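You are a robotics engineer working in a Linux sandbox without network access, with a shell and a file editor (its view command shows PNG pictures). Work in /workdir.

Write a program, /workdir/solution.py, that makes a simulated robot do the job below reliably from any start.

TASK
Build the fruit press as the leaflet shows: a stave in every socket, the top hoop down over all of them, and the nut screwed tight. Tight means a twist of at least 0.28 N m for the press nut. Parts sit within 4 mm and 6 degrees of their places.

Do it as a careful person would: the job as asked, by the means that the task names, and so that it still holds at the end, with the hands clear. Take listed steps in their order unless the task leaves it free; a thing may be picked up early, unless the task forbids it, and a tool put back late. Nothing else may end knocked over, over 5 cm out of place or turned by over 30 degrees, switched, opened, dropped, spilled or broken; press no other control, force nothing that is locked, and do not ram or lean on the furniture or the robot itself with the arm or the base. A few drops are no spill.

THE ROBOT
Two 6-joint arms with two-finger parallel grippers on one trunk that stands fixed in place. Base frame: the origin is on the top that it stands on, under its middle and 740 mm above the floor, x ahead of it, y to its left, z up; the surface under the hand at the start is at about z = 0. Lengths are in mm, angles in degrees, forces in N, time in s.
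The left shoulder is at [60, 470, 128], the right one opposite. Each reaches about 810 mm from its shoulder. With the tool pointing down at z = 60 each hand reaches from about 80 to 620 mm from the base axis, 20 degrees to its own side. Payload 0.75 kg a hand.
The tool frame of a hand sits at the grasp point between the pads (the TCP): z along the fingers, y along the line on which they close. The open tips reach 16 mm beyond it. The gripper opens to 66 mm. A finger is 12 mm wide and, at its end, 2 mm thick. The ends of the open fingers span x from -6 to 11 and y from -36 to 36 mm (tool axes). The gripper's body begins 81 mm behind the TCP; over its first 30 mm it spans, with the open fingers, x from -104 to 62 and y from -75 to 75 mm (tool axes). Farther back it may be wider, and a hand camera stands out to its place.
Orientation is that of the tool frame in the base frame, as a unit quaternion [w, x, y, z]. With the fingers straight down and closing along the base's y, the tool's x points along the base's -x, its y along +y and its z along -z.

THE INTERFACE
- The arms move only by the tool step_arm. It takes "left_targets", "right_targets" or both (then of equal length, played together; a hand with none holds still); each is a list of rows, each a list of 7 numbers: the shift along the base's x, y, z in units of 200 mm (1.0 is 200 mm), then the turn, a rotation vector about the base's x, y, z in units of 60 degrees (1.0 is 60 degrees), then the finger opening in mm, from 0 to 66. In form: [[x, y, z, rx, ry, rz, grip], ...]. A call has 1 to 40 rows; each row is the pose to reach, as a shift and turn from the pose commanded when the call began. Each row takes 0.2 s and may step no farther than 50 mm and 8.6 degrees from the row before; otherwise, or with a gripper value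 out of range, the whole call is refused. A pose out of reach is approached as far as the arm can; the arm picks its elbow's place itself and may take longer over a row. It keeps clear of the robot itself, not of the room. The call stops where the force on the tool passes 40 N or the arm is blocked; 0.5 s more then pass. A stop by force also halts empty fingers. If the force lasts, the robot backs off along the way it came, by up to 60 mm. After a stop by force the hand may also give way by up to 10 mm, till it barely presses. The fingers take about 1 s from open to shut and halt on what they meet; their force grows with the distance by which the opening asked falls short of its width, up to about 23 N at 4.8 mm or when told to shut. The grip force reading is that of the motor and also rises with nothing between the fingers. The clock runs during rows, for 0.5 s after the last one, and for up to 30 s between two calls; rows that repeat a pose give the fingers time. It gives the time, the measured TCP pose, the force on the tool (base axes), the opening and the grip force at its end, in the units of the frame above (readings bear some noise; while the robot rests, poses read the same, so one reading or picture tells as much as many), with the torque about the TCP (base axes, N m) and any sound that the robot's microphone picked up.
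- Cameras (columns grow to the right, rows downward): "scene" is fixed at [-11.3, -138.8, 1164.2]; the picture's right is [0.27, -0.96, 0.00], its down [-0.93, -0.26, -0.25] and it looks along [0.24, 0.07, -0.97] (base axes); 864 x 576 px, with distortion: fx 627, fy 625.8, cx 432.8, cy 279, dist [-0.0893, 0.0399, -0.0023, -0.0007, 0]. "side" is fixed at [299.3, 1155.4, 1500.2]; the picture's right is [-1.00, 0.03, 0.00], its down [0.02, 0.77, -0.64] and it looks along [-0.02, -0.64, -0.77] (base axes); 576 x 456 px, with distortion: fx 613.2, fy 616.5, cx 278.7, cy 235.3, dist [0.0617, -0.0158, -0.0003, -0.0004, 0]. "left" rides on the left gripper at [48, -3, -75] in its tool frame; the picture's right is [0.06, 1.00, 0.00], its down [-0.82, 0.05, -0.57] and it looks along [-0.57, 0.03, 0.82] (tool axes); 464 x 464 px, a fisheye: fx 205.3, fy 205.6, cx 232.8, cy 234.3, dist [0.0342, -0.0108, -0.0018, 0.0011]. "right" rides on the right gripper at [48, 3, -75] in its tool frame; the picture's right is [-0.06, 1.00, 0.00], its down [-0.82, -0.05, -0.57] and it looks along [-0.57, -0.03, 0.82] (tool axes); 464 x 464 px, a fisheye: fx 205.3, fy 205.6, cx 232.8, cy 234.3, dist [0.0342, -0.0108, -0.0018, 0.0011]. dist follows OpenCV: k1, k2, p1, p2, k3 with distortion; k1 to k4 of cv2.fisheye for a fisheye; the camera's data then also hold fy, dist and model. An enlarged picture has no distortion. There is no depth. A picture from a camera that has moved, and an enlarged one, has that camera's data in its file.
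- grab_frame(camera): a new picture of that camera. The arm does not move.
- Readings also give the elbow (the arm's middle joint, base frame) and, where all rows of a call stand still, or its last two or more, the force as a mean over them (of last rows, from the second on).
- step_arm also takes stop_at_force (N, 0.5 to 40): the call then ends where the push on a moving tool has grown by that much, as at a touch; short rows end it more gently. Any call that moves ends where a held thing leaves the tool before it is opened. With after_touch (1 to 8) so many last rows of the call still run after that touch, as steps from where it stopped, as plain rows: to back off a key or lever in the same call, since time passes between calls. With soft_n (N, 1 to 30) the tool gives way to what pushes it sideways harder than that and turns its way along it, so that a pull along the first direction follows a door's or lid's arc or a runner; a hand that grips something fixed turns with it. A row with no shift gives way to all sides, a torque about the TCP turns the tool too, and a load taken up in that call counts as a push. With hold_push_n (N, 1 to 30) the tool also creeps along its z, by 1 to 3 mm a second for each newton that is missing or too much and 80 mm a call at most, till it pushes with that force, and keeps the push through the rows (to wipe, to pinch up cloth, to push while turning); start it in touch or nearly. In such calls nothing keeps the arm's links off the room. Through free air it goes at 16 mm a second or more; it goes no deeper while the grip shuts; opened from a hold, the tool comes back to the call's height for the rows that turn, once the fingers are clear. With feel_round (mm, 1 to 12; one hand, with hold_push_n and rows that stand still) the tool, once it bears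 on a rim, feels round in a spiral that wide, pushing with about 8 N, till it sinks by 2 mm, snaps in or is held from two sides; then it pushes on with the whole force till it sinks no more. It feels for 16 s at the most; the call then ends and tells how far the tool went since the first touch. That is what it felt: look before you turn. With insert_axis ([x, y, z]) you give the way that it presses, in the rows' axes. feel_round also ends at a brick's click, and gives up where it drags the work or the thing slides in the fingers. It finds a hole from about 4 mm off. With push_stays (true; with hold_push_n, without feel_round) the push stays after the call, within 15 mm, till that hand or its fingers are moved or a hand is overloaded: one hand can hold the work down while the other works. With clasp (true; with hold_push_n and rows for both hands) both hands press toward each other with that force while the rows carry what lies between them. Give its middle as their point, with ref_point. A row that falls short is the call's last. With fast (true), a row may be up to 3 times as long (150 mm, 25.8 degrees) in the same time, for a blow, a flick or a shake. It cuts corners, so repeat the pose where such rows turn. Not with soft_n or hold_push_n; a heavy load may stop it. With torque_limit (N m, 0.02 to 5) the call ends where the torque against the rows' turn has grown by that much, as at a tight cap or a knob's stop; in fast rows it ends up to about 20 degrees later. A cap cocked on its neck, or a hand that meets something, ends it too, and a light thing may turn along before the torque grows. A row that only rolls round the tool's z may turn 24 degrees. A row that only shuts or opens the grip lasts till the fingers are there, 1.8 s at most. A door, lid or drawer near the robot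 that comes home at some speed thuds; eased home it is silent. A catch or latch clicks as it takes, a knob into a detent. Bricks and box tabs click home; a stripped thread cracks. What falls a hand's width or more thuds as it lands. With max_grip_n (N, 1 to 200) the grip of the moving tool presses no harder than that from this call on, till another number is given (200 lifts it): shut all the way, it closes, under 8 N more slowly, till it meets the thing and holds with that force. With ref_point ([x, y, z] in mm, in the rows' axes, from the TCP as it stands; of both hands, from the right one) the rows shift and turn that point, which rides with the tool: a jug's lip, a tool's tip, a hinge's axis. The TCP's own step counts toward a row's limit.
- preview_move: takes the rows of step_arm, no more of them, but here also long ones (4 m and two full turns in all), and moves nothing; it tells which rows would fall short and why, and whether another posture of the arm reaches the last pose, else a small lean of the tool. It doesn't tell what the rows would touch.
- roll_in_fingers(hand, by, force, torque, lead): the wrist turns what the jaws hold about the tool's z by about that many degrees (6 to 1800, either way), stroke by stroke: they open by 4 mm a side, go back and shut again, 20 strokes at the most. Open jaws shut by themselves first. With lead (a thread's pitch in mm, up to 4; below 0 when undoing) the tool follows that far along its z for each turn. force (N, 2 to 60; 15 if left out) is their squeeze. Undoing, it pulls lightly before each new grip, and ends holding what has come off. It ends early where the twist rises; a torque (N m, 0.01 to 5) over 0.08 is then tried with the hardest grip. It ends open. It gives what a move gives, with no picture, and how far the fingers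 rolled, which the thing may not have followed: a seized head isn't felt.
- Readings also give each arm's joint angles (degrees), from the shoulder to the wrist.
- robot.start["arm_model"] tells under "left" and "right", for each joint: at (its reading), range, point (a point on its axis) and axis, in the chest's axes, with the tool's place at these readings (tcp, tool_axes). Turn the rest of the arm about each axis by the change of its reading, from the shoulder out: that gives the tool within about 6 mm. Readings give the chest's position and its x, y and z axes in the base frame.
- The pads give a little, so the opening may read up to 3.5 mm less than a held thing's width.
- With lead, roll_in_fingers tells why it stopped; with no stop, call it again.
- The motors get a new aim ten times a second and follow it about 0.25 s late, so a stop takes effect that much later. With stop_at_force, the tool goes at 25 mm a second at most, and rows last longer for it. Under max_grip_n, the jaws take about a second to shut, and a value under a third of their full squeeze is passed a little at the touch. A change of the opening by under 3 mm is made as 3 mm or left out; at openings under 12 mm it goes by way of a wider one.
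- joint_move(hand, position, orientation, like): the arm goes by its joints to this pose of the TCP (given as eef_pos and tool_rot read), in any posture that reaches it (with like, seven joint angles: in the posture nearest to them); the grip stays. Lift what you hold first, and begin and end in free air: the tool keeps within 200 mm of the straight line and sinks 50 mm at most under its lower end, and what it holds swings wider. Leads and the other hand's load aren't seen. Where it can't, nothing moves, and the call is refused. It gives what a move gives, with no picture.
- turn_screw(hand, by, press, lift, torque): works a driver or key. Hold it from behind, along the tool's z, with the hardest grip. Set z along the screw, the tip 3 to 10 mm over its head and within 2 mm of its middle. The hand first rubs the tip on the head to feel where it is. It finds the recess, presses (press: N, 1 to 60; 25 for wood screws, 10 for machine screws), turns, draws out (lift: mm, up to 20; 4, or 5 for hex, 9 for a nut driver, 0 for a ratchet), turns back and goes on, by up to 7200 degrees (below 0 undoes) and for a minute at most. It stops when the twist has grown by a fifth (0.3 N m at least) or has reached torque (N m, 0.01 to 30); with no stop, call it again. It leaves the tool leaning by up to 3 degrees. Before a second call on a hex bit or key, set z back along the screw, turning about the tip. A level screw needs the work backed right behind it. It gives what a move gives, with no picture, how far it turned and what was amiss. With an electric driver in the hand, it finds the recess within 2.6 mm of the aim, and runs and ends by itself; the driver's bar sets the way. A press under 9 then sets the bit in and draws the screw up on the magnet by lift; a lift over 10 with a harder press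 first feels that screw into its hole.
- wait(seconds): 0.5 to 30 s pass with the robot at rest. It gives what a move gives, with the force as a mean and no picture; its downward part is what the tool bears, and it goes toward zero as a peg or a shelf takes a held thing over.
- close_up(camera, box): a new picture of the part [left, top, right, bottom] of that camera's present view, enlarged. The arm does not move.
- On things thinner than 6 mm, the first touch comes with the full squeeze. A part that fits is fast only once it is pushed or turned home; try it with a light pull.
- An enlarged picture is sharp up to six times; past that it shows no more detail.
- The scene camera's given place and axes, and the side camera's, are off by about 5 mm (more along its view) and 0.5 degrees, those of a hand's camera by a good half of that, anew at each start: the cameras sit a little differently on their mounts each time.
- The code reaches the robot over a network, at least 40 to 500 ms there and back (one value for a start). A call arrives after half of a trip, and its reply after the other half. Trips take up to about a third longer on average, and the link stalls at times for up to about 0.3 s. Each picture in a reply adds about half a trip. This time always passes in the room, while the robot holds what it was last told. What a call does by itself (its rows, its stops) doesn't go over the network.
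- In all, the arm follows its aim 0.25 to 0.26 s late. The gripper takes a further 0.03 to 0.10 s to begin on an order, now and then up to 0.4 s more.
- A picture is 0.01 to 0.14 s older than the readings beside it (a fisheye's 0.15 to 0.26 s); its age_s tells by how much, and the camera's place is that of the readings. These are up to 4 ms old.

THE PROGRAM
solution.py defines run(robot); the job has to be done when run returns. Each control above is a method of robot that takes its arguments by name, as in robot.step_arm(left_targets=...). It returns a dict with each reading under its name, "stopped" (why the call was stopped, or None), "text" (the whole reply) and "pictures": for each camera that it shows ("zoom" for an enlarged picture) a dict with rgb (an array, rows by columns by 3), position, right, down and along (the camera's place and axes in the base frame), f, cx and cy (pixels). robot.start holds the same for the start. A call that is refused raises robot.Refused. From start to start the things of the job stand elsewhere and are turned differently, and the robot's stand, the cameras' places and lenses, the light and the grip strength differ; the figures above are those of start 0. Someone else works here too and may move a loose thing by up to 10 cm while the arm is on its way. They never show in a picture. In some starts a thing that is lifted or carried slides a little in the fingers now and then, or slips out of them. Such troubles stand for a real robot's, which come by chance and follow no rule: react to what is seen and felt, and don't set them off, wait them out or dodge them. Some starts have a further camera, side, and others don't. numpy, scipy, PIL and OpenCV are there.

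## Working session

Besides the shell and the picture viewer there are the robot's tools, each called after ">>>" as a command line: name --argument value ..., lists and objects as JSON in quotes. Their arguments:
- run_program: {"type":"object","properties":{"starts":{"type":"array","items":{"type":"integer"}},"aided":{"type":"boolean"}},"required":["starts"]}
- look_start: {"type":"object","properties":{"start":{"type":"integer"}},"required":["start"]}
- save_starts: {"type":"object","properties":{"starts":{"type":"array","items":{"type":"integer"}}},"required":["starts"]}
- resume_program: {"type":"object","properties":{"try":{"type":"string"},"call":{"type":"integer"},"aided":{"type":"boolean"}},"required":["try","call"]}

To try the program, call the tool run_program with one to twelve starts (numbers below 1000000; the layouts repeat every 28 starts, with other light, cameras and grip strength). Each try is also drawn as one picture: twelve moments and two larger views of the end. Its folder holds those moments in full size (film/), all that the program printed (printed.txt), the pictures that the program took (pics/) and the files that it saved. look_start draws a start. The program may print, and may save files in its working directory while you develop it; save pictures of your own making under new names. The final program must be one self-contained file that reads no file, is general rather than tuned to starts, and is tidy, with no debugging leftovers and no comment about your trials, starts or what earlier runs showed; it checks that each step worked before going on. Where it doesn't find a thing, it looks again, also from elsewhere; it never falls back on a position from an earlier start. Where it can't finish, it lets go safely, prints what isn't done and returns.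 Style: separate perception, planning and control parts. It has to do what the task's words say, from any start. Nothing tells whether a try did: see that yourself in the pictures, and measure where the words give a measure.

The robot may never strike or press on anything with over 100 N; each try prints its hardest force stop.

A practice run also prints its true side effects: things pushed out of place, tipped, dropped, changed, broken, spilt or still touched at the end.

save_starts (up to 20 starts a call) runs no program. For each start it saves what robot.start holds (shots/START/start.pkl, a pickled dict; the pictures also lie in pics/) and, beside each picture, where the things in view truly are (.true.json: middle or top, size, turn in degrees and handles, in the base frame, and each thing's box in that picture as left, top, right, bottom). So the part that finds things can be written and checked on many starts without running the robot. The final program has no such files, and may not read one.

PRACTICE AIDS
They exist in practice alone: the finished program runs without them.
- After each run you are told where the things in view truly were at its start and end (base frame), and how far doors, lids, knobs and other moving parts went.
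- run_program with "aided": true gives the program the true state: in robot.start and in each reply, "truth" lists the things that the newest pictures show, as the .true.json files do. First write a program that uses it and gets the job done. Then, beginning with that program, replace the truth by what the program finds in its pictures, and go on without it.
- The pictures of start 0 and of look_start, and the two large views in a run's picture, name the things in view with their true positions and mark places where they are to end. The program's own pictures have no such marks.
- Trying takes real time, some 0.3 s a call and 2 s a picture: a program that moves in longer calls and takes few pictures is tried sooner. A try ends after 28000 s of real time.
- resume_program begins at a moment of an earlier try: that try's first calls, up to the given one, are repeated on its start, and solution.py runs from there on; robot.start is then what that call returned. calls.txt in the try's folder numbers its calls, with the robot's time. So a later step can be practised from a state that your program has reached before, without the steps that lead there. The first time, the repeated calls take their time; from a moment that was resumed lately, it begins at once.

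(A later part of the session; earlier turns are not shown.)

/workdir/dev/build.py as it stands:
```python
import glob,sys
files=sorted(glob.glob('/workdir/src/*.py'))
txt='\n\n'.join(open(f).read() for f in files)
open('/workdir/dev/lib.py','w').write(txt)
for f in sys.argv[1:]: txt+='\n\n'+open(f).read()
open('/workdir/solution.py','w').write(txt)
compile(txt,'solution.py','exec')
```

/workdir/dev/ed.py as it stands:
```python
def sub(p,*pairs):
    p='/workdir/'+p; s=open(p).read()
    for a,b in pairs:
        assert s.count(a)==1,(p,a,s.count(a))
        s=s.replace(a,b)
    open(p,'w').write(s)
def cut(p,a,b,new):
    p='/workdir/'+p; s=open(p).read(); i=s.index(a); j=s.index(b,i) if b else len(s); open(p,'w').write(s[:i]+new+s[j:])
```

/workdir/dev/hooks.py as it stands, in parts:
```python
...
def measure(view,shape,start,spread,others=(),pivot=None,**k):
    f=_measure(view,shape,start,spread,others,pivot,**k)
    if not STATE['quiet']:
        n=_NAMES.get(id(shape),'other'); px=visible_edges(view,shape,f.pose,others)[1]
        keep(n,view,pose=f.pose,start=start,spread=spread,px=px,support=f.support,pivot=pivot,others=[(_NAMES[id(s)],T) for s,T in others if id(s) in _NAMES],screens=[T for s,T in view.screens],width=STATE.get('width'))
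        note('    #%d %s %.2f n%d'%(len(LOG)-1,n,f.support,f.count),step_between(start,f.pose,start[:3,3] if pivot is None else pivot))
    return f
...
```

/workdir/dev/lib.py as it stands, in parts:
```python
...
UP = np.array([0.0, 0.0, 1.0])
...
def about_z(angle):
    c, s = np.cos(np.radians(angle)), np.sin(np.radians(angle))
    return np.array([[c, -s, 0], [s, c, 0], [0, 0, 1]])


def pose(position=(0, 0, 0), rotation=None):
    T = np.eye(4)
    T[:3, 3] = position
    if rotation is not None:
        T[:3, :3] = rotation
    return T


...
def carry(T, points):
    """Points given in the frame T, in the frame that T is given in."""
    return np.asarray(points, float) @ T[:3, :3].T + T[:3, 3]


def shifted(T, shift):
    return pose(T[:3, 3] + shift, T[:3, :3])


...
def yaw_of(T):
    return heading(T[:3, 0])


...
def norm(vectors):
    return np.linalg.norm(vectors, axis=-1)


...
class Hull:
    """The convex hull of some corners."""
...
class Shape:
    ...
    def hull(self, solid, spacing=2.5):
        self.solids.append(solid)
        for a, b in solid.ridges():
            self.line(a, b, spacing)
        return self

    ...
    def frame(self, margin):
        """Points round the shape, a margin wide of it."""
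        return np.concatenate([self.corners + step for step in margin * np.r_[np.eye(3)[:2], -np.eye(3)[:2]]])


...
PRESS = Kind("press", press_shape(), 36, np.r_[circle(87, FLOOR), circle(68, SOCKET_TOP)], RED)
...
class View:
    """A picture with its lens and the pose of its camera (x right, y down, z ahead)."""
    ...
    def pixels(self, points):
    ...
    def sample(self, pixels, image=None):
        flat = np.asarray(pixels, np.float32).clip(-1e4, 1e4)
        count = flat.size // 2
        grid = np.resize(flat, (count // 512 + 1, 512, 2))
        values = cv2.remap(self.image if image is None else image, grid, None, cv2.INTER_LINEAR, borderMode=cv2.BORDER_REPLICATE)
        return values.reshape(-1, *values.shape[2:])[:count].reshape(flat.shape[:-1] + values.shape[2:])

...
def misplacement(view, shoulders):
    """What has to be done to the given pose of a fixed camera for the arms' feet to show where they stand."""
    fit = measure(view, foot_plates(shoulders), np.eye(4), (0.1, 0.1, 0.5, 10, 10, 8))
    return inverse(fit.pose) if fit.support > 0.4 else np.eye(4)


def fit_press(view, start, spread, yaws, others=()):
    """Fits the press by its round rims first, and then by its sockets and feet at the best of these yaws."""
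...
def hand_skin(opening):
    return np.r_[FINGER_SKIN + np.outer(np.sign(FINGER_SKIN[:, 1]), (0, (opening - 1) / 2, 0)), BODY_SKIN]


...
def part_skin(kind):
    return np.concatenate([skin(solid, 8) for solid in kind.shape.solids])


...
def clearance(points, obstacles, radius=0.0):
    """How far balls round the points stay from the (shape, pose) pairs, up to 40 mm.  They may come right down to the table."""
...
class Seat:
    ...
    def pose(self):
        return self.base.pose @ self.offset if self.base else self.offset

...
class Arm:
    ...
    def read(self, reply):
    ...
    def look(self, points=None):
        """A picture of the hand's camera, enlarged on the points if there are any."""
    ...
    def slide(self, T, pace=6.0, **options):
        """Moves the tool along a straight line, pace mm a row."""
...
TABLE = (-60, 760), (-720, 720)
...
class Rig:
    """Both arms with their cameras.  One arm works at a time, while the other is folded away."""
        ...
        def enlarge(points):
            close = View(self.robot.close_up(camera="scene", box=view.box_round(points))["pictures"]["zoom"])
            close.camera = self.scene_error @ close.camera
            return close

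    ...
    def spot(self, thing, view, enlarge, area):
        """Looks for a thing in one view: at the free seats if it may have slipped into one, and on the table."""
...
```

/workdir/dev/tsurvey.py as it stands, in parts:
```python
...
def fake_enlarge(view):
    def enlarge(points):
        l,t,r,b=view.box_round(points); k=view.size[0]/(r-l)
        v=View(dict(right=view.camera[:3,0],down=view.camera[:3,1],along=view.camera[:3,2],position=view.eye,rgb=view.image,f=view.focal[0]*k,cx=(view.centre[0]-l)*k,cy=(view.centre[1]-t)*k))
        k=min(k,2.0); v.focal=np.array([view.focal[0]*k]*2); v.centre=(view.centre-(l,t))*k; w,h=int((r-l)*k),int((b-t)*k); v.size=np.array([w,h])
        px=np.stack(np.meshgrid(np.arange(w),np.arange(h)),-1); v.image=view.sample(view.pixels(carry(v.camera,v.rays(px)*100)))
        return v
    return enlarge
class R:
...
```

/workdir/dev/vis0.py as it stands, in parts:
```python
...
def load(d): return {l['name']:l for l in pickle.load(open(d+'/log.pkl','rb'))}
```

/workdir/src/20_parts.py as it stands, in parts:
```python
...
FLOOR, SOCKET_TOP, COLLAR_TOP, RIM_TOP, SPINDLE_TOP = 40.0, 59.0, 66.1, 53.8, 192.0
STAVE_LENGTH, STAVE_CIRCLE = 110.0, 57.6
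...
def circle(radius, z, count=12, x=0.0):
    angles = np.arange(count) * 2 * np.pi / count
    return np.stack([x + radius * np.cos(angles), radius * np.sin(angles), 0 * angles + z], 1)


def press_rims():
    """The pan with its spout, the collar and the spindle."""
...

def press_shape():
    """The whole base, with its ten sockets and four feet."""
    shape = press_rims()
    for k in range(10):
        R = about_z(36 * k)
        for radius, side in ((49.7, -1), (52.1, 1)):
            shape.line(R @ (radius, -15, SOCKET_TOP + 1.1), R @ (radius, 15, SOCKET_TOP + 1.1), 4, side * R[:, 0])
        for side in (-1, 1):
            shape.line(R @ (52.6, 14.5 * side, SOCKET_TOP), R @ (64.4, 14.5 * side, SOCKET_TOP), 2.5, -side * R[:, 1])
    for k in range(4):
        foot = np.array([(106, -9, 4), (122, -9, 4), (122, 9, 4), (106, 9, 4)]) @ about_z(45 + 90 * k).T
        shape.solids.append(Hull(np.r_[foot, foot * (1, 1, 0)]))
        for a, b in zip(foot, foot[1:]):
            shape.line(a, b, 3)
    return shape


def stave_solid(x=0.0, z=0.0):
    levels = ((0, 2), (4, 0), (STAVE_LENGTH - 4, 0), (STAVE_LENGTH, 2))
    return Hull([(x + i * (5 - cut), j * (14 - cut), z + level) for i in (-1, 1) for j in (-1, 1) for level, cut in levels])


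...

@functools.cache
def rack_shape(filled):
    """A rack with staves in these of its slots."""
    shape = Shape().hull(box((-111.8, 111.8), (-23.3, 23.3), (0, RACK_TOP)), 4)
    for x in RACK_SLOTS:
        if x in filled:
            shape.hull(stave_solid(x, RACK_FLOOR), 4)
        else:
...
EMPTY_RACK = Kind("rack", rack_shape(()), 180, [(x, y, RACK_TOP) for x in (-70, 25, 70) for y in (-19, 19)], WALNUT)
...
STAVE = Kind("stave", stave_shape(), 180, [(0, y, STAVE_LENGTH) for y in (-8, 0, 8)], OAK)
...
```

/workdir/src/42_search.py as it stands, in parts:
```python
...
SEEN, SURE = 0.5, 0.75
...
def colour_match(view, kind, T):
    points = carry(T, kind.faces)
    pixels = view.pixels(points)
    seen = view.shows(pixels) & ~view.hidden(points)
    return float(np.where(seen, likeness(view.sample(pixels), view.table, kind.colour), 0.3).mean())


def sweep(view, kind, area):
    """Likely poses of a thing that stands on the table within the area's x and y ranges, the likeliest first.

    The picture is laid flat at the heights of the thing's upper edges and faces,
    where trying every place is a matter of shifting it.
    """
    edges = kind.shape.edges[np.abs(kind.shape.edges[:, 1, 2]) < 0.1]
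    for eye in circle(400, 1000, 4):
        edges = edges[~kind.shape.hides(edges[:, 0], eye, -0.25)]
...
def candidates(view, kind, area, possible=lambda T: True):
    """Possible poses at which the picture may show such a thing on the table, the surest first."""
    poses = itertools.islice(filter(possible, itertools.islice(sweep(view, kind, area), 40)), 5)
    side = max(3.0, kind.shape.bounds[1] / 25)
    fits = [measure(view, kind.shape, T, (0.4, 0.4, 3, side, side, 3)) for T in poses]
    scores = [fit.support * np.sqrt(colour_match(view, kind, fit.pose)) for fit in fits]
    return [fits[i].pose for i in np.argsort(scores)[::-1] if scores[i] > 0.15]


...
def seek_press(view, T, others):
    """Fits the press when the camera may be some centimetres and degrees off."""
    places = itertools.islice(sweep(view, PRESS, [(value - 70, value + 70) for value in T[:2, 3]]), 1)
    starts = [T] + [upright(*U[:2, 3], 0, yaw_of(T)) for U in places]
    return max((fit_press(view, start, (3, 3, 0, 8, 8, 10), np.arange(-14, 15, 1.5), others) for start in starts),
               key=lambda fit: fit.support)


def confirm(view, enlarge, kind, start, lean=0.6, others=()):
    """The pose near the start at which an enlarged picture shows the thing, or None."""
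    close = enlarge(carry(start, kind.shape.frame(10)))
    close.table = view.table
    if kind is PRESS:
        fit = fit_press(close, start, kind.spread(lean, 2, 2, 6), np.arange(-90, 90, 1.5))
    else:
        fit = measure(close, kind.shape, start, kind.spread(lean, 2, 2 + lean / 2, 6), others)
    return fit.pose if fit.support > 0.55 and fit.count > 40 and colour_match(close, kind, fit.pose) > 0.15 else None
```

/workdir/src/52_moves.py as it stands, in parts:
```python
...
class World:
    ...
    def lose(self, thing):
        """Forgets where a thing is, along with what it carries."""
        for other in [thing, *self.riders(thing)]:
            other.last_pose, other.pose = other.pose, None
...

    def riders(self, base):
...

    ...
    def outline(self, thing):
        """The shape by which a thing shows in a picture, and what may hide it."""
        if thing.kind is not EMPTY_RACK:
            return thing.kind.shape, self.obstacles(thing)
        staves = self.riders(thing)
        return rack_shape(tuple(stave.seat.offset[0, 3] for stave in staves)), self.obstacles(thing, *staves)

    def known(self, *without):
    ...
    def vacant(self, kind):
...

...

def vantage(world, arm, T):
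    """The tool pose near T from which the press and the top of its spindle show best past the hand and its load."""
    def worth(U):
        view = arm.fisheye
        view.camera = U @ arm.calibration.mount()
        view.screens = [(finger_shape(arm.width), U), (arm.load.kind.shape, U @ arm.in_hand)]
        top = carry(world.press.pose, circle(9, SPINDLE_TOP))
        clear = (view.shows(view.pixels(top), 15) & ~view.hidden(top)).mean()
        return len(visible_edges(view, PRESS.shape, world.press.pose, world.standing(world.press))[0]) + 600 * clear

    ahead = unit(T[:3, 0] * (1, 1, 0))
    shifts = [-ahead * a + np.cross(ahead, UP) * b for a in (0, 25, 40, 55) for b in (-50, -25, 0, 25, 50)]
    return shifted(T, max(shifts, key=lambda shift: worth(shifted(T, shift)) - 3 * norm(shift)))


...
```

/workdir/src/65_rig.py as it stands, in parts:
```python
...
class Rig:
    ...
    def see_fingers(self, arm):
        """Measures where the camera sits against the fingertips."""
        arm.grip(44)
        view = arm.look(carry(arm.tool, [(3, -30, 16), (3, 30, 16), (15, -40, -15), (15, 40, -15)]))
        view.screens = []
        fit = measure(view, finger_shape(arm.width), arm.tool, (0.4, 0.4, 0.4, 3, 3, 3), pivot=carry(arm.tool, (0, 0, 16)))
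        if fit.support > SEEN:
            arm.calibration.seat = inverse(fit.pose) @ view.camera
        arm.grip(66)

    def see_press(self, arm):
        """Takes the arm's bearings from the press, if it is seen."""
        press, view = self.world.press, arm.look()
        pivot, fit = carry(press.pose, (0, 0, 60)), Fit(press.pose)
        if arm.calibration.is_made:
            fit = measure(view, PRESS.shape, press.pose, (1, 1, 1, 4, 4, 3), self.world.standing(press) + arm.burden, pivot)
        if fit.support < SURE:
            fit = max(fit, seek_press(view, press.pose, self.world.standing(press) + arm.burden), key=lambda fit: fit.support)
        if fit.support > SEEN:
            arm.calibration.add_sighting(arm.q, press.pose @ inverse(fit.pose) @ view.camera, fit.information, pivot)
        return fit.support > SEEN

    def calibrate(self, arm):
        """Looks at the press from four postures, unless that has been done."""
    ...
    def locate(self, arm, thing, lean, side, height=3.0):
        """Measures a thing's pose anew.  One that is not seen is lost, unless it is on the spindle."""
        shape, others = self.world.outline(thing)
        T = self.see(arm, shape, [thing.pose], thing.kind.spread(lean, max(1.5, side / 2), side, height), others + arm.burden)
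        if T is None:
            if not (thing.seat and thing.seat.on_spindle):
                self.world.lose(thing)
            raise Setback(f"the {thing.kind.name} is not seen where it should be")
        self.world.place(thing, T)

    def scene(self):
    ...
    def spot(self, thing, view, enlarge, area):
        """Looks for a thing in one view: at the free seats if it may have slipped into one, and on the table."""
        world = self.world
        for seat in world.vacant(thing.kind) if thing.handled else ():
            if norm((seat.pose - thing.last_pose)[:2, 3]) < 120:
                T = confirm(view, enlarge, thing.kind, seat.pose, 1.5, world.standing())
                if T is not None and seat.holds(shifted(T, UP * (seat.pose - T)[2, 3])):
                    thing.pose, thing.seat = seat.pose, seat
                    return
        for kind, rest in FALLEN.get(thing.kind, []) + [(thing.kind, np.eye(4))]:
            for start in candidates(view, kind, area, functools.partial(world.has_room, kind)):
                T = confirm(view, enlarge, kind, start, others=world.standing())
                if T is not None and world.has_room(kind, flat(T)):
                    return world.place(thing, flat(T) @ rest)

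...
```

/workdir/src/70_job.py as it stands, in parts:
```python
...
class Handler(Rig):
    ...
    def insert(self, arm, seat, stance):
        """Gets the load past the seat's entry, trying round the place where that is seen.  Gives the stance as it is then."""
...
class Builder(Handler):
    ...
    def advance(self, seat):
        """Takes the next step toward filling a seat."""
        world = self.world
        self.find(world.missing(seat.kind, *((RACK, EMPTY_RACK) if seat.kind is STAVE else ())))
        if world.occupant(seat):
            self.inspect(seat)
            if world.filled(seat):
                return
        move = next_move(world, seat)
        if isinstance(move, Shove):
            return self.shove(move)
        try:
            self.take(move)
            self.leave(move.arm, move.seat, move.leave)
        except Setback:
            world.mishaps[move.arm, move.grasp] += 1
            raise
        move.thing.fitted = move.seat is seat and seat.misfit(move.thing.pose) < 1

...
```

```bash
cd /workdir && cat > /tmp/e2.py <<'EOF'
import sys; sys.path.insert(0,'/workdir/dev')
from ed import *
sub('src/20_parts.py',
('''def press_shape():
    """The whole base, with its ten sockets and four feet."""
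    shape = press_rims()
''','''@functools.cache
def press_shape(filled=()):
    """The whole base with its four feet and ten sockets, and with staves in the sockets at these yaws."""
    shape = press_rims()
    for yaw in filled:
        shape.hull(Hull(stave_solid(STAVE_CIRCLE, FLOOR).corners @ about_z(yaw).T), 8)
'''))
sub('src/52_moves.py',
('''        if thing.kind is not EMPTY_RACK:
            return thing.kind.shape, self.obstacles(thing)
        staves = self.riders(thing)
        return rack_shape(tuple(stave.seat.offset[0, 3] for stave in staves)), self.obstacles(thing, *staves)
''','''        staves = [rider for rider in self.riders(thing) if rider.kind is STAVE and (rider.fitted or thing is not self.press)]
        if thing.kind is EMPTY_RACK:
            shape = rack_shape(tuple(stave.seat.offset[0, 3] for stave in staves))
        elif staves:
            shape = press_shape(tuple(yaw_of(stave.seat.offset) for stave in staves))
        else:
            shape = thing.kind.shape
        return shape, self.obstacles(thing, *staves)
'''),
('''def vantage(world''','''def way_out(world, arm):
    """The level shift that brings the load out from under what overhangs it."""
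    points, obstacles = np.r_[carry(arm.load_pose, part_skin(arm.load.kind)), carry(arm.tool, hand_skin(arm.width))], world.obstacles()
    shifts = np.concatenate([np.zeros((1, 3))] + [circle(length, 0) for length in (12, 24, 36, 48)])
    return max(shifts, key=lambda shift: min(clearance(points + shift + UP * 6, obstacles), 5) - norm(shift) / 12)


def vantage(world'''))
cut('src/65_rig.py','''        press, view = self.world.press, arm.look()''','''        if fit.support > SEEN:
            arm.calibration.add''','''        press, view = self.world.press, arm.look()
        shape, others = self.world.outline(press)
        pivot, spread = carry(press.pose, (0, 0, 60)), np.array([0.4, 0.4, 0.4, 2.2, 2.2, 2.2])
        if arm.calibration.is_made:
            fit = measure(view, shape, press.pose, spread, others + arm.burden, pivot)
            if fit.support < SURE:
                wide = measure(view, shape, press.pose, 3 * spread, others + arm.burden, pivot)
                fit = wide if wide.support > fit.support + 0.07 else fit
        else:
            fit = seek_press(view, press.pose, others)
''')
sub('src/65_rig.py',
('''        for seat in world.vacant(thing.kind) if thing.handled else ():
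            if norm((seat.pose - thing.last_pose)[:2, 3]) < 120:
''','''        distances = {seat: norm((seat.pose - thing.last_pose)[:2, 3]) for seat in world.vacant(thing.kind) if thing.handled}
        for seat in sorted(distances, key=distances.get):
            if distances[seat] < 120:
'''))
sub('src/42_search.py',
('''    return fit.pose if fit.support > 0.55 and fit.count > 40 and colour_match(close, kind, fit.pose) > 0.15 else None''',
'''    return fit.pose if fit.count > 40 and fit.support > 0.55 and conviction(close, kind, fit) > 0.42 else None'''),
('''    scores = [fit.support * np.sqrt(colour_match(view, kind, fit.pose)) for fit in fits]''','''    scores = [conviction(view, kind, fit) for fit in fits]'''),
('''def sweep(view''','''def conviction(view, kind, fit):
    """From 0 to 1: how well both edges and colour speak for a fit."""
    return fit.support * np.sqrt(colour_match(view, kind, fit.pose))


def sweep(view'''))
sub('src/70_job.py',
('''        self.world.lose(thing)
        arm.load = thing
        arm.slide(shifted(arm.tool, UP * 32), 6)
''','''        is_loose = not thing.seat
        self.world.lose(thing)
        arm.load = thing
        if is_loose and (shift := way_out(self.world, arm)).any():
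            arm.slide(shifted(arm.tool, shift + UP * 4), 5, free=False)
        arm.slide(shifted(arm.tool, UP * 32), 6)
'''),
('''            world.mishaps[move.arm, move.grasp] += 1
''','''            if move.arm.load or move.thing.pose is not None:
                world.mishaps[move.arm, move.grasp] += 1
'''))
EOF
python3 /tmp/e2.py && grep -n "def stave_solid\|def press_shape\|^PRESS" src/20_parts.py && python3 dev/build.py dev/hooks.py && cd dev && (OMP_NUM_THREADS=1 timeout 560 python3 tsurvey.py 7 12 15 17 20 21 26 0 1 2 3 4 5 6 > /tmp/a2.txt & OMP_NUM_THREADS=1 timeout 560 python3 tsurvey.py 8 9 10 11 13 14 16 18 19 22 23 24 25 27 > /tmp/b2.txt; wait); cat /tmp/a.txt /tmp/b.txt | sed 's/ [0-9]*s$//' > /tmp/1; cat /tmp/a2.txt /tmp/b2.txt | sed 's/ [0-9]*s$//' > /tmp/2; diff /tmp/1 /tmp/2
```

```text
26:def press_shape(filled=()):
45:def stave_solid(x=0.0, z=0.0):
140:PRESS = Kind("press", press_shape(), 36, np.r_[circle(87, FLOOR), circle(68, SOCKET_TOP)], RED)
27c27
< 25 press [314.  32.] 0 leaflet [ 476. -265.] -3 press nut [138. 109.] 96 washer [ 51. 294.] -0
---
> 25 press [314.  32.] 0 leaflet [ 476. -265.] -3 press nut [138. 109.] 96 MISS:washer
```

```bash
cd /workdir/dev; cat > /tmp/a.py <<'EOF'
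import sys; sys.path.insert(0,'/workdir/dev')
import lib
exec(open('tsurvey.py').read().split('for s in map')[0])
_c=lib.confirm; R_=collections.defaultdict(list)
def confirm(view, enlarge, kind, start, lean=0.6, others=()):
    close = enlarge(carry(start, kind.shape.frame(10))); close.table=view.table
    fit = fit_press(close, start, kind.spread(lean, 2, 2, 6), np.arange(-90, 90, 1.5)) if kind is PRESS else measure(close, kind.shape, start, kind.spread(lean, 2, 2 + lean / 2, 6), others)
    c=close.sample(close.pixels(carry(fit.pose,kind.faces))); r,g,b=np.median(np.log((c+6)/(view.table+6)),0); cm=colour_match(close,kind,fit.pose)
    if fit.support>.55 and cm<.7: print(s,kind.name,fit.pose[:2,3].round(),'%.2f %.2f'%(fit.support,cm),np.array([r-b,g-(r+b)/2,(r+g+b)/3]),flush=True)
    return fit.pose if fit.count>40 and fit.support>.55 and cm>.15 else None
lib.confirm=confirm
for s in map(int,sys.argv[1:]):
    st=pickle.load(open('/workdir/shots/%d/start.pkl'%s,'rb')); rig=Rig(R(st)); v=View(st['pictures']['scene']); v.camera=misplacement(v,[a.linkage.shoulder for a in rig.arms])@v.camera
    for th in list(rig.world.things): rig.spot(th,v,fake_enlarge(v),TABLE)
EOF
(OMP_NUM_THREADS=1 timeout 560 python3 /tmp/a.py $(seq 0 13) > /tmp/a3.txt & OMP_NUM_THREADS=1 timeout 560 python3 /tmp/a.py $(seq 14 27) > /tmp/b3.txt; wait); cat /tmp/a3.txt /tmp/b3.txt
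```

```text
7 rack [351. 244.] 0.64 0.60 [ 0.92  0.08 -0.53]
12 leaflet [ 615. -360.] 0.66 0.60 [ 0.21 -0.01 -0.01]
23 press plate [ 244. -216.] 0.57 0.07 [ 0.32 -0.   -0.56]
25 washer [ 51. 294.] 0.80 0.25 [0.23 0.03 0.17]
```

```bash
cd /workdir && sed -i 's/conviction(close, kind, fit) > 0.42/conviction(close, kind, fit) > 0.35/' src/42_search.py && python3 dev/build.py dev/hooks.py && cat > dev/sum.sh <<'EOF'
#!/bin/bash
for d in "$@"; do for r in /workdir/runs/$(printf %03d $d)_*; do echo "== $r"; grep -n 'SETBACK\|SHOVE\|RELAY\|END\|Error\|    !' $r/log.txt | grep -v 'torque' | cut -c1-200; 
awk '/^MOVE/{if(l)print l; l=NR":"$0; sub(/ from.*to /," ",l); sub(/\([0-9.]*s\)/,"",l); n=0} /peck=False/{l=l" x"} /peck=True/{l=l" ok"} /MISFIT/{s=$0; sub(/.*[a-z] /,"",s); l=l" | "s} END{print l}' $r/log.txt | tr -s ' ' | cut -c1-170; done; done
EOF
chmod +x dev/sum.sh
```

```text
(no output)
```

>>> run_program --starts '[6,9]'

```text
start 6: the program ran to its end; ended at 435 s after 256 calls; force stops 0; side effects: none; picture: runs/016_start6/film.png
truly, at the start (base frame, mm): strainer disc middle [221.0, -60.0, 8.0], turned -99.0 degrees; lower hoop middle [454.0, 479.0, 10.0], turned -43.0 degrees; top hoop middle [312.0, -254.0, 10.0], turned 87.0 degrees; oak stave middle [153.0, 244.0, 61.0], turned -1.0 degrees; oak stave middle [198.0, 243.0, 61.0], turned -1.0 degrees; oak stave middle [243.0, 242.0, 61.0], turned -1.0 degrees; oak stave middle [288.0, 241.0, 61.0], turned -1.0 degrees; oak stave middle [333.0, 240.0, 61.0], turned -1.0 degrees; oak stave middle [220.0, 340.0, 61.0], turned -3.0 degrees; oak stave middle [265.0, 338.0, 61.0], turned -3.0 degrees; oak stave middle [310.0, 335.0, 61.0], turned -3.0 degrees; oak stave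 middle [355.0, 333.0, 61.0], turned -3.0 degrees; oak stave middle [400.0, 330.0, 61.0], turned -3.0 degrees; press plate middle [382.0, -55.0, 13.0], turned 160.0 degrees; press block middle [10.0, -89.0, 20.0], turned 169.0 degrees; press block middle [69.0, -247.0, 20.0], turned 160.0 degrees
truly, at the end (base frame, mm): 
Setback: the left arm was stopped: stopped in row 15 (left hand): the held thing left the tool; the commanded pose is now the measured one
Setback: the strainer disc was missed
Setback: the strainer disc was missed
Setback: the strainer disc was missed
Setback: the strainer disc was missed
Setback: the strainer disc was missed
Setback: the strainer disc was missed
Setback: the strainer disc was missed
Setback: the strainer disc was missed
Stopped: the strainer disc could not be fitted
Not done: a strainer disc is not fitted
Not done: a lower hoop is not fitted
Not done: a stave is not fitted
Not done: a stave is not fitted
Not done: a stave is not fitted
Not done: a stave is not fitted
Not done: a stave is not fitted
Not done: a stave is not fitted
Not done: a stave is not fitted
Not done: a stave is not fitted
Not done: a stave is not fitted
Not done: a stave is not fitted
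Not done: a top hoop is not fitted
Not done: a press plate is not fitted
Not done: a press block is not fitted
Not done: a press block is not fitted
Not done: a washer is not fitted
Not done: a press nut is not fitted
Not done: the press nut is not tight

start 9: the program ran to its end; ended at 1519 s after 696 calls; force stops 0; side effects: none; picture: runs/016_start9/film.png
truly, at the start (base frame, mm): strainer disc middle [475.0, -46.0, 8.0], turned 95.0 degrees; lower hoop middle [355.0, 307.0, 10.0], turned 103.0 degrees; top hoop middle [416.0, -504.0, 10.0], turned 168.0 degrees; oak stave middle [109.0, -15.0, 61.0], turned 12.0 degrees; oak stave middle [153.0, -6.0, 61.0], turned 12.0 degrees; oak stave middle [198.0, 3.0, 61.0], turned 12.0 degrees; oak stave middle [242.0, 12.0, 61.0], turned 12.0 degrees; oak stave middle [286.0, 22.0, 61.0], turned 12.0 degrees; oak stave middle [284.0, 134.0, 61.0], turned 7.0 degrees; oak stave middle [329.0, 139.0, 61.0], turned 7.0 degrees; oak stave middle [373.0, 145.0, 61.0], turned 7.0 degrees; oak stave middle [418.0, 150.0, 61.0], turned 7.0 degrees; oak stave middle [463.0, 155.0, 61.0], turned 7.0 degrees; press plate middle [408.0, -296.0, 13.0], turned 64.0 degrees; press block middle [163.0, -135.0, 20.0], turned -62.0 degrees; press block middle [226.0, -436.0, 20.0], turned -8.0 degrees
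truly, at the end (base frame, mm): strainer disc middle [310.0, -120.0, 48.0], turned 117.0 degrees; lower hoop middle [311.0, -121.0, 72.0], turned -33.0 degrees; top hoop middle [310.0, -120.0, 144.0], turned -129.0 degrees; oak stave middle [356.0, -86.0, 95.0], turned 36.0 degrees; oak stave middle [328.0, -65.0, 95.0], turned -108.0 degrees; oak stave middle [368.0, -120.0, 95.0], turned 1.0 degrees; oak stave middle [328.0, -175.0, 95.0], turned -72.0 degrees; oak stave middle [357.0, -154.0, 95.0], turned -36.0 degrees; oak stave middle [292.0, -175.0, 95.0], turned -108.0 degrees; oak stave middle [263.0, -86.0, 95.0], turned -36.0 degrees; oak stave middle [252.0, -120.0, 95.0], turned 0.0 degrees; oak stave middle [263.0, -154.0, 95.0], turned 36.0 degrees; oak stave middle [292.0, -65.0, 95.0], turned -72.0 degrees; press plate middle [309.0, -120.0, 68.0], turned 94.0 degrees; press block middle [312.0, -121.0, 138.0], turned -179.0 degrees; press block middle [311.0, -119.0, 99.0], turned 90.0 degrees
Setback: the stave has moved
The press is built and its nut is tight.
```

```bash
cd /workdir; dev/sum.sh 16; sed -n '/^MOVE/,$p' runs/016_start6/log.txt | head -60 | cut -c1-160
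```

```text
== /workdir/runs/016_start6
104:    ! step_arm stopped in row 15 (left hand): the held thing left the tool; the commanded pose is now the measured one | 0, 0.0, 1.0]] stopped in row 15 (left hand): the held thing left the tool; 
105:SETBACK the left arm was stopped: stopped in row 15 (left hand): the held thing left the tool; the commanded pose is now the measured one c55 hover/travel/go/follow/follow
133:SETBACK the strainer disc was missed c81 build/fill/persist/advance/take
159:SETBACK the strainer disc was missed c104 build/fill/persist/advance/take
182:SETBACK the strainer disc was missed c125 build/fill/persist/advance/take
205:SETBACK the strainer disc was missed c150 build/fill/persist/advance/take
231:SETBACK the strainer disc was missed c177 build/fill/persist/advance/take
257:SETBACK the strainer disc was missed c200 build/fill/persist/advance/take
283:SETBACK the strainer disc was missed c223 build/fill/persist/advance/take
309:SETBACK the strainer disc was missed c246 build/fill/persist/advance/take
319:SETBACK the strainer disc could not be fitted c256 <module>/run/run/build/fill
320:END calls 256 clock 431 cpu 147
89:MOVE strainer disc left grasp 2 cost 4.2 drop 66 [ 0. 0. 40.] 
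121:MOVE strainer disc left grasp 4 cost 5.2 drop 12 [ 0. 0. 40.] 
147:MOVE strainer disc right grasp 4 cost 5.6 drop 12 [ 0. 0. 40.] 
170:MOVE strainer disc left grasp 4 cost 7.1 drop 12 [ 0. 0. 40.] 
193:MOVE strainer disc right grasp 4 cost 7.6 drop 12 [ 0. 0. 40.] 
219:MOVE strainer disc left grasp 3 cost 6.7 drop 60 [ 0. 0. 40.] 
245:MOVE strainer disc left grasp 4 cost 9.1 drop 12 [ 0. 0. 40.] 
271:MOVE strainer disc right grasp 4 cost 9.6 drop 12 [ 0. 0. 40.] 
297:MOVE strainer disc left grasp 3 cost 8.1 drop 60 [ 0. 0. 40.] 
== /workdir/runs/016_start9
306:SETBACK the stave has moved c248 fill/persist/advance/take/approach
556:SHOVE press block right cost 3.4 from [ 163.1 -133.9    0. ] by [ 21.5 -94.6   0. ] (12.7s)
643:MOVE press nut left grasp 3 cost 1.5 drop 0 RELAY from [122.1 231.4   0. ] to [-203.1  208.2    0. ] (3.6s)
736:END calls 696 clock 1519 cpu 223
89:MOVE strainer disc right grasp 2 cost 4.5 drop 66 [ 0. 0. 40.] ok | 0.68 [ 0.2 0.1 60. -0.6 0.1 3. ]
115:MOVE lower hoop left grasp 8 cost 5.4 drop 5 [ 0. 0. 62.] ok | 0.37 [ -0.2 -0.1 -165. -1. 1.1 -0.6]
142:MOVE stave right grasp 4 cost 2.1 drop 0 [46.6 33.9 40. ] ok | 0.44 [ -0.3 0.4 -180. 0.7 0.1 2. ]
170:MOVE stave right grasp 4 cost 2.1 drop 0 [17.8 54.8 40. ] ok | 0.71 [ 0.4 -0.1 -0.1 1.6 1.7 3.2]
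197:MOVE stave right grasp 4 cost 1.7 drop 0 [57.6 0. 40. ] ok | 0.45 [ -0.4 -0.9 -179.7 0.4 -2. 2. ]
224:MOVE stave right grasp 4 cost 1.6 drop 0 [ 17.8 -54.8 40. ] ok | 0.40 [ -0.3 -1.4 -179.5 0.3 -2. 1.8]
251:MOVE stave right grasp 4 cost 1.7 drop 0 [ 46.6 -33.9 40. ] x x x ok | 0.45 [ -0.1 -0.4 -179.6 0.7 -1.2 2. ]
300:MOVE stave right grasp 7 cost 6.9 drop 0 [-17.8 -54.8 40. ] 
315:MOVE stave right grasp 6 cost 5.9 drop 0 [-17.8 -54.8 40. ] ok | 0.24 [ -0.2 0.1 -179.7 0.6 -0.5 1. ]
343:MOVE stave left grasp 9 cost 6.8 drop 12.5 [-17.8 54.8 40. ] x x ok | 0.62 [ 0.3 0.1 179.9 2.3 -0.5 1.7]
383:MOVE stave left grasp 7 cost 6.2 drop 0 [-46.6 -33.9 40. ] ok | 0.34 [ -0.3 -0.2 179.4 1.5 0.7 0.1]
411:MOVE stave left grasp 6 cost 5.9 drop 2.5 [-46.6 33.9 40. ] ok | 0.14 [ 0.9 -0.5 -179.9 1. -0.3 0.1]
439:MOVE stave left grasp 6 cost 4.7 drop 5 [-57.6 0. 40. ] ok | 0.45 [ -1.3 1.1 179.9 2.3 -1.6 -0.1]
467:MOVE top hoop right grasp 5 cost 1.4 drop 0 [ 0. 0. 134.5] x ok | 0.32 [ -0.6 0.4 -45. -0.2 -1.4 0.7]
501:MOVE press plate right grasp 1 cost 4.0 drop 60 [ 0. 0. 55.] ok | 0.39 [-0.1 0.3 60. -1.3 -0.6 1.7]
528:MOVE press block right grasp 4 cost 3.0 drop 24 [ 0. 0. 80.] ok | 0.29 [-0. 0.2 -0.7 0.7 -0.8 0.5]
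572:MOVE press block right grasp 7 cost 9.4 drop 0 [ 0. 0. 119.] ok | 0.39 [ 0.2 -0.4 0.3 0.8 0.2 1.8]
598:MOVE washer right grasp 4 cost 3.7 drop 12 [ 0. 0. 158.] x x x ok | 0.64 [ 0.1 -0.3 60. -2.4 -0.7 2.3]
643:MOVE press nut left grasp 3 cost 1.5 drop 0 RELAY [-203.1 208.2 0. ] 
662:MOVE press nut right grasp 4 cost 1.6 drop 0 [ 0. 0. 179.] ok | 0.40 [-0.2 -0.1 45. -1.4 0.5 0.8]
MOVE strainer disc left grasp 2 cost 4.2 drop 66  from [221.8 -60.1   0. ] to [ 0.  0. 40.] (5.1s)
  go r [-176.7 -554.1  280.7] lean 5.5 w66.0 c41 t100 +1 
  go l [ -94.2 -145.4   71.6] lean 9.9 w66.0 c42 t110 +1 
  grip l [ -95.7 -145.5   70.4] lean 9.9 w55.9 c43 t112 +1 
    #60 STRAINER 0.82 n279 [-0.   0.1 -0.   0.5  4.5  1.3]
  slide l [ -91.6 -140.6   45.2] lean 9.9 w55.9 c45 t113 +1 [-0.1  0.   0.4  3.   1.   0.1]
  slide l [ -90.  -140.2   25.5] lean 10.1 w55.9 c46 t115 +1 [ 0.1  0.1  0.1  1.3  0.7 -0.3]
    #61 STRAINER 0.74 n221 [-0.2 -0.   0.  -0.1 -0.1 -0.4]
    #62 STRAINER 0.75 n224 [-0.2 -0.   0.  -0.1 -0.3  0.1]
  trim l [ -87.8 -139.    23.1] lean 10.1 w55.9 c50 t117 +2 [-0.1  0.1 -0.3 -1.  -0.8  0.3]
  grip l [ -88.2 -139.3   22.8] lean 10.1 w25.4 c51 t118 +1 
  slide l [ -97.5 -143.4    3.4] lean 0.4 w25.4 c52 t120 +1 [-0.2 -0.1 -0.  -1.4 -1.   1.8]
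  slide l [ -97.6 -143.    32.6] lean 0.6 w25.4 c53 t122 +1 [-0.5 -0.1 -0.   0.1 -0.3  2.8]
    #63 STRAINER 0.78 n190 [-0.  -0.2 -0.  -0.   0.1  0.9]
  see_load l [ -97.6 -142.9   33.5] lean 0.5 w25.4 c54 t122 +1 [-0.1  0.1  0.3 -0.1 -0.3 -1. ]
    ! step_arm stopped in row 15 (left hand): the held thing left the tool; the commanded pose is now the measured one | 0, 0.0, 1.0]] stopped in row 15 (left h
SETBACK the left arm was stopped: stopped in row 15 (left hand): the held thing left the tool; the commanded pose is now the measured one c55 hover/travel/go/fo
  grip l [ -1.2 -78.7 206.2] lean 1.5 w0.0 c56 t128 +1 
  grip l [ -1.4 -79.8 226.3] lean 11.3 w36.0 c57 t131 +1 
  go l [-173.3  398.   278.4] lean 4.5 w36.0 c59 t137 +2 
    #64 TOP_HOOP 0.95 n387 [ 0.4 -0.2 -0.  -0.  -0.   3.4]
    #65 LOWER_HOOP 0.97 n509 [ 0.1 -0.4 -0.  -0.1 -0.4  4.2]
    #66 PLATE 0.90 n384 [ 0.2 -0.6 -0.  -0.  -0.   1.7]
    #67 BLOCK 0.96 n240 [-0.1 -0.8 -0.  -0.   0.  -6.4]
    #68 BLOCK 0.94 n233 [-0.2 -0.8  0.   0.2  0.1 -8.3]
    #69 NUT 0.92 n268 [ 0.1 -0.4 -0.   0.  -0.2  0.5]
    #70 WASHER 0.97 n165 [ 0.  -0.3 -0.   0.3  0.4  2. ]
CHECKPOINT call 67
    #71 STRAINER 0.45 n152 [ 0.2 -0.4  0.   7.1 -3.6  5.1]
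   #72 candidates strainer disc [(285, -139, 0), (732, -83, 0), (12, 573, 0), (730, -135, 0), (725, -261, 0)] 1.9s
    #73 STRAINER 0.76 n378 [ 0.3 -0.4  0.   1.2 -0.7  8.4]
  FOUND strainer disc [ 286.1 -140.     0. ] yaw -0 lean 0
MOVE strainer disc left grasp 4 cost 5.2 drop 12  from [ 286.1 -140.     0. ] to [ 0.  0. 40.] (4.8s)
  go l [ -11.4 -219.    77.7] lean 31.0 w36.0 c71 t157 +1 
  grip l [  -5.2 -216.5   78.5] lean 31.0 w55.9 c72 t158 +1 
    #74 STRAINER 0.58 n197 [-0.1 -0.  -0.   0.7  6.3 11.9]
    #75 STRAINER 0.57 n196 [-0.1 -0.2 -0.   0.7  6.3 11.8]
  slide l [ -22.4 -216.7   60.9] lean 31.1 w55.9 c75 t160 +1 [ 0.8  0.6  0.4 -2.9  3.  -5.3]
  slide l [ -24.6 -215.4   34.5] lean 30.1 w55.9 c76 t162 +1 [-0.1  0.2  0.4 -0.6  1.6  1.1]
    #76 STRAINER 0.53 n153 [ 0.1  0.1 -0.  -0.2  0.1  0.4]
    #77 STRAINER 0.55 n159 [ 0.1 -0.   0.  -0.2  0.1  0.4]
  trim l [ -24.7 -214.6   34.3] lean 29.8 w55.9 c79 t164 +1 [-0.2 -0.   0.1 -0.7  0.8 -0.2]
  grip l [ -21.2 -212.4   35.3] lean 29.5 w0.0 c80 t165 +1 
  grip l [ -16.9 -210.8   35.2] lean 29.5 w56.2 c81 t166 +1 
SETBACK the strainer disc was missed c81 build/fill/persist/advance/take
  go l [-172.7  400.5  282.3] lean 4.2 w56.2 c82 t175 +1 
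    #78 TOP_HOOP 0.95 n388 [ 0.4 -0.2 -0.  -0.  -0.   3.4]
    #79 LOWER_HOOP 0.98 n515 [ 0.1 -0.4 -0.  -0.1 -0.3  4.1]
    #80 PLATE 0.89 n382 [ 0.3 -0.6 -0.  -0.  -0.   1.6]
    #81 STRAINER 0.08 n40 [-0.  -0.   0.   5.1  2.8 -0.1]
    #82 BLOCK 0.95 n238 [-0.1 -0.8 -0.   0.   0.  -6.3]
    #83 BLOCK 0.93 n231 [-0.2 -0.8  0.   0.2  0.1 -8.2]
    #84 NUT 0.93 n271 [ 0.1 -0.5  0.   0.  -0.2  0.5]
    #85 WASHER 0.99 n168 [ 0.  -0.2 -0.   0.3  0.3  2.1]
   #86 candidates strainer disc [(304, -134, 0), (732, -83, 0), (731, -221, 0), (13, 572, 0), (726, -261, 0)] 1.8s
    #87 STRAINER 0.74 n353 [ 0.2 -0.6  0.   1.  -0.9  9.3]
  FOUND strainer disc [ 304.6 -134.6    0. ] yaw -0 lean 0
CHECKPOINT call 93
MOVE strainer disc right grasp 4 cost 5.6 drop 12  from [ 304.6 -134.6    0. ] to [ 0.  0. 40.] (5.0s)
  go r [  -4.7 -218.8   72.2] lean 30.0 w66.0 c94 t194 +1 
```

View /workdir/runs/016_start6/film.png

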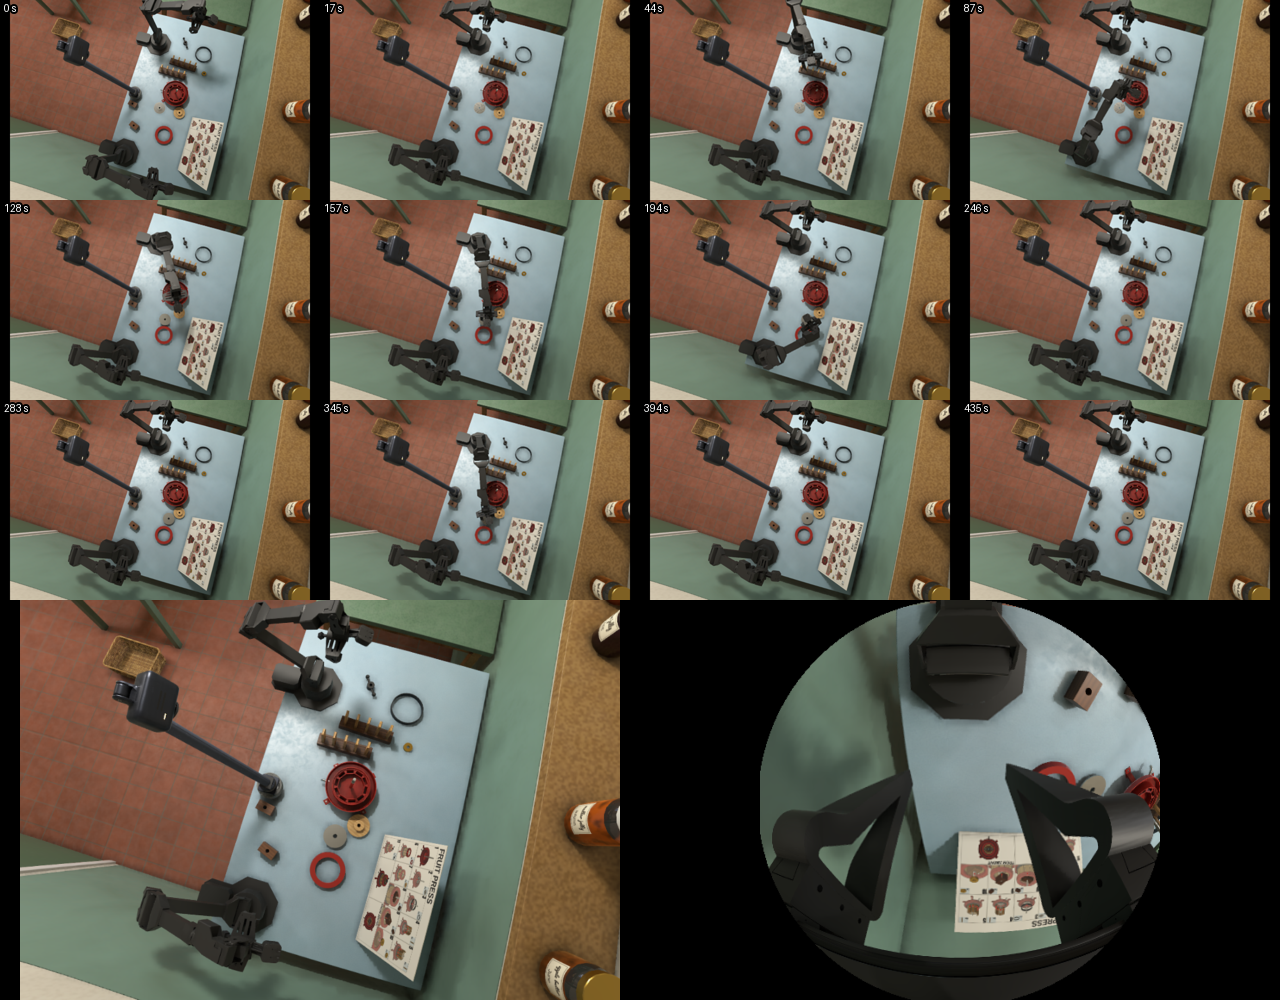

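```bash
cd /workdir; grep -m3 -A3 'w2[5-8]' runs/016_start9/log.txt | head -8 | cut -c1-120; grep -h 'see_load' runs/016_start9/log.txt runs/014_start2/log.txt | awk '{for(i=1;i<=NF;i++) if($i ~ /^w[0-9]/) print $i}' | uniq -c | tr '\n' ' '; cd dev; python3 dv.py 16:6 62 63 73 74
```

```text
  grip r [165.1  71.6  21.1] lean 10.3 w27.3 c48 t126 +1 
  slide r [162.6  71.8  30.6] lean 0.4 w27.3 c49 t129 +1 [ 0.  -0.1 -0.1  2.  -0.7  1.1]
    #62 STRAINER 0.88 n215 [-0.1  0.4  0.   0.2  1.4  0.9]
  see_load r [162.7  73.2  31.5] lean 0.3 w27.3 c50 t129 +1 [-0.3 -0.2 -0.2 -2.1 -0.1 -1.3]
  go r [ 26.   45.5 215.9] lean 0.5 w27.3 c51 t134 +1 
    #63 STRAINER 0.78 n190 [ 0.1  0.1  0.  -0.6 -0.1 -0.1]
  see_load r [ 25.4  45.4 215.8] lean 0.4 w27.3 c52 t134 +1 [-0.4 -0.1 -0.2 -2.  -0.2 -1.3]
      2 w27.3       2 w3.1      15 w8.8       4 w26.8       6 w8.8       2 w20.5       1 w20.2       2 w40.5       2 w39.2       2 w39.4       5 w37.2       3 w31.5       2 w25.4       1 w27.2       1 w27.0       2 w2.3      31 w8.8 
```

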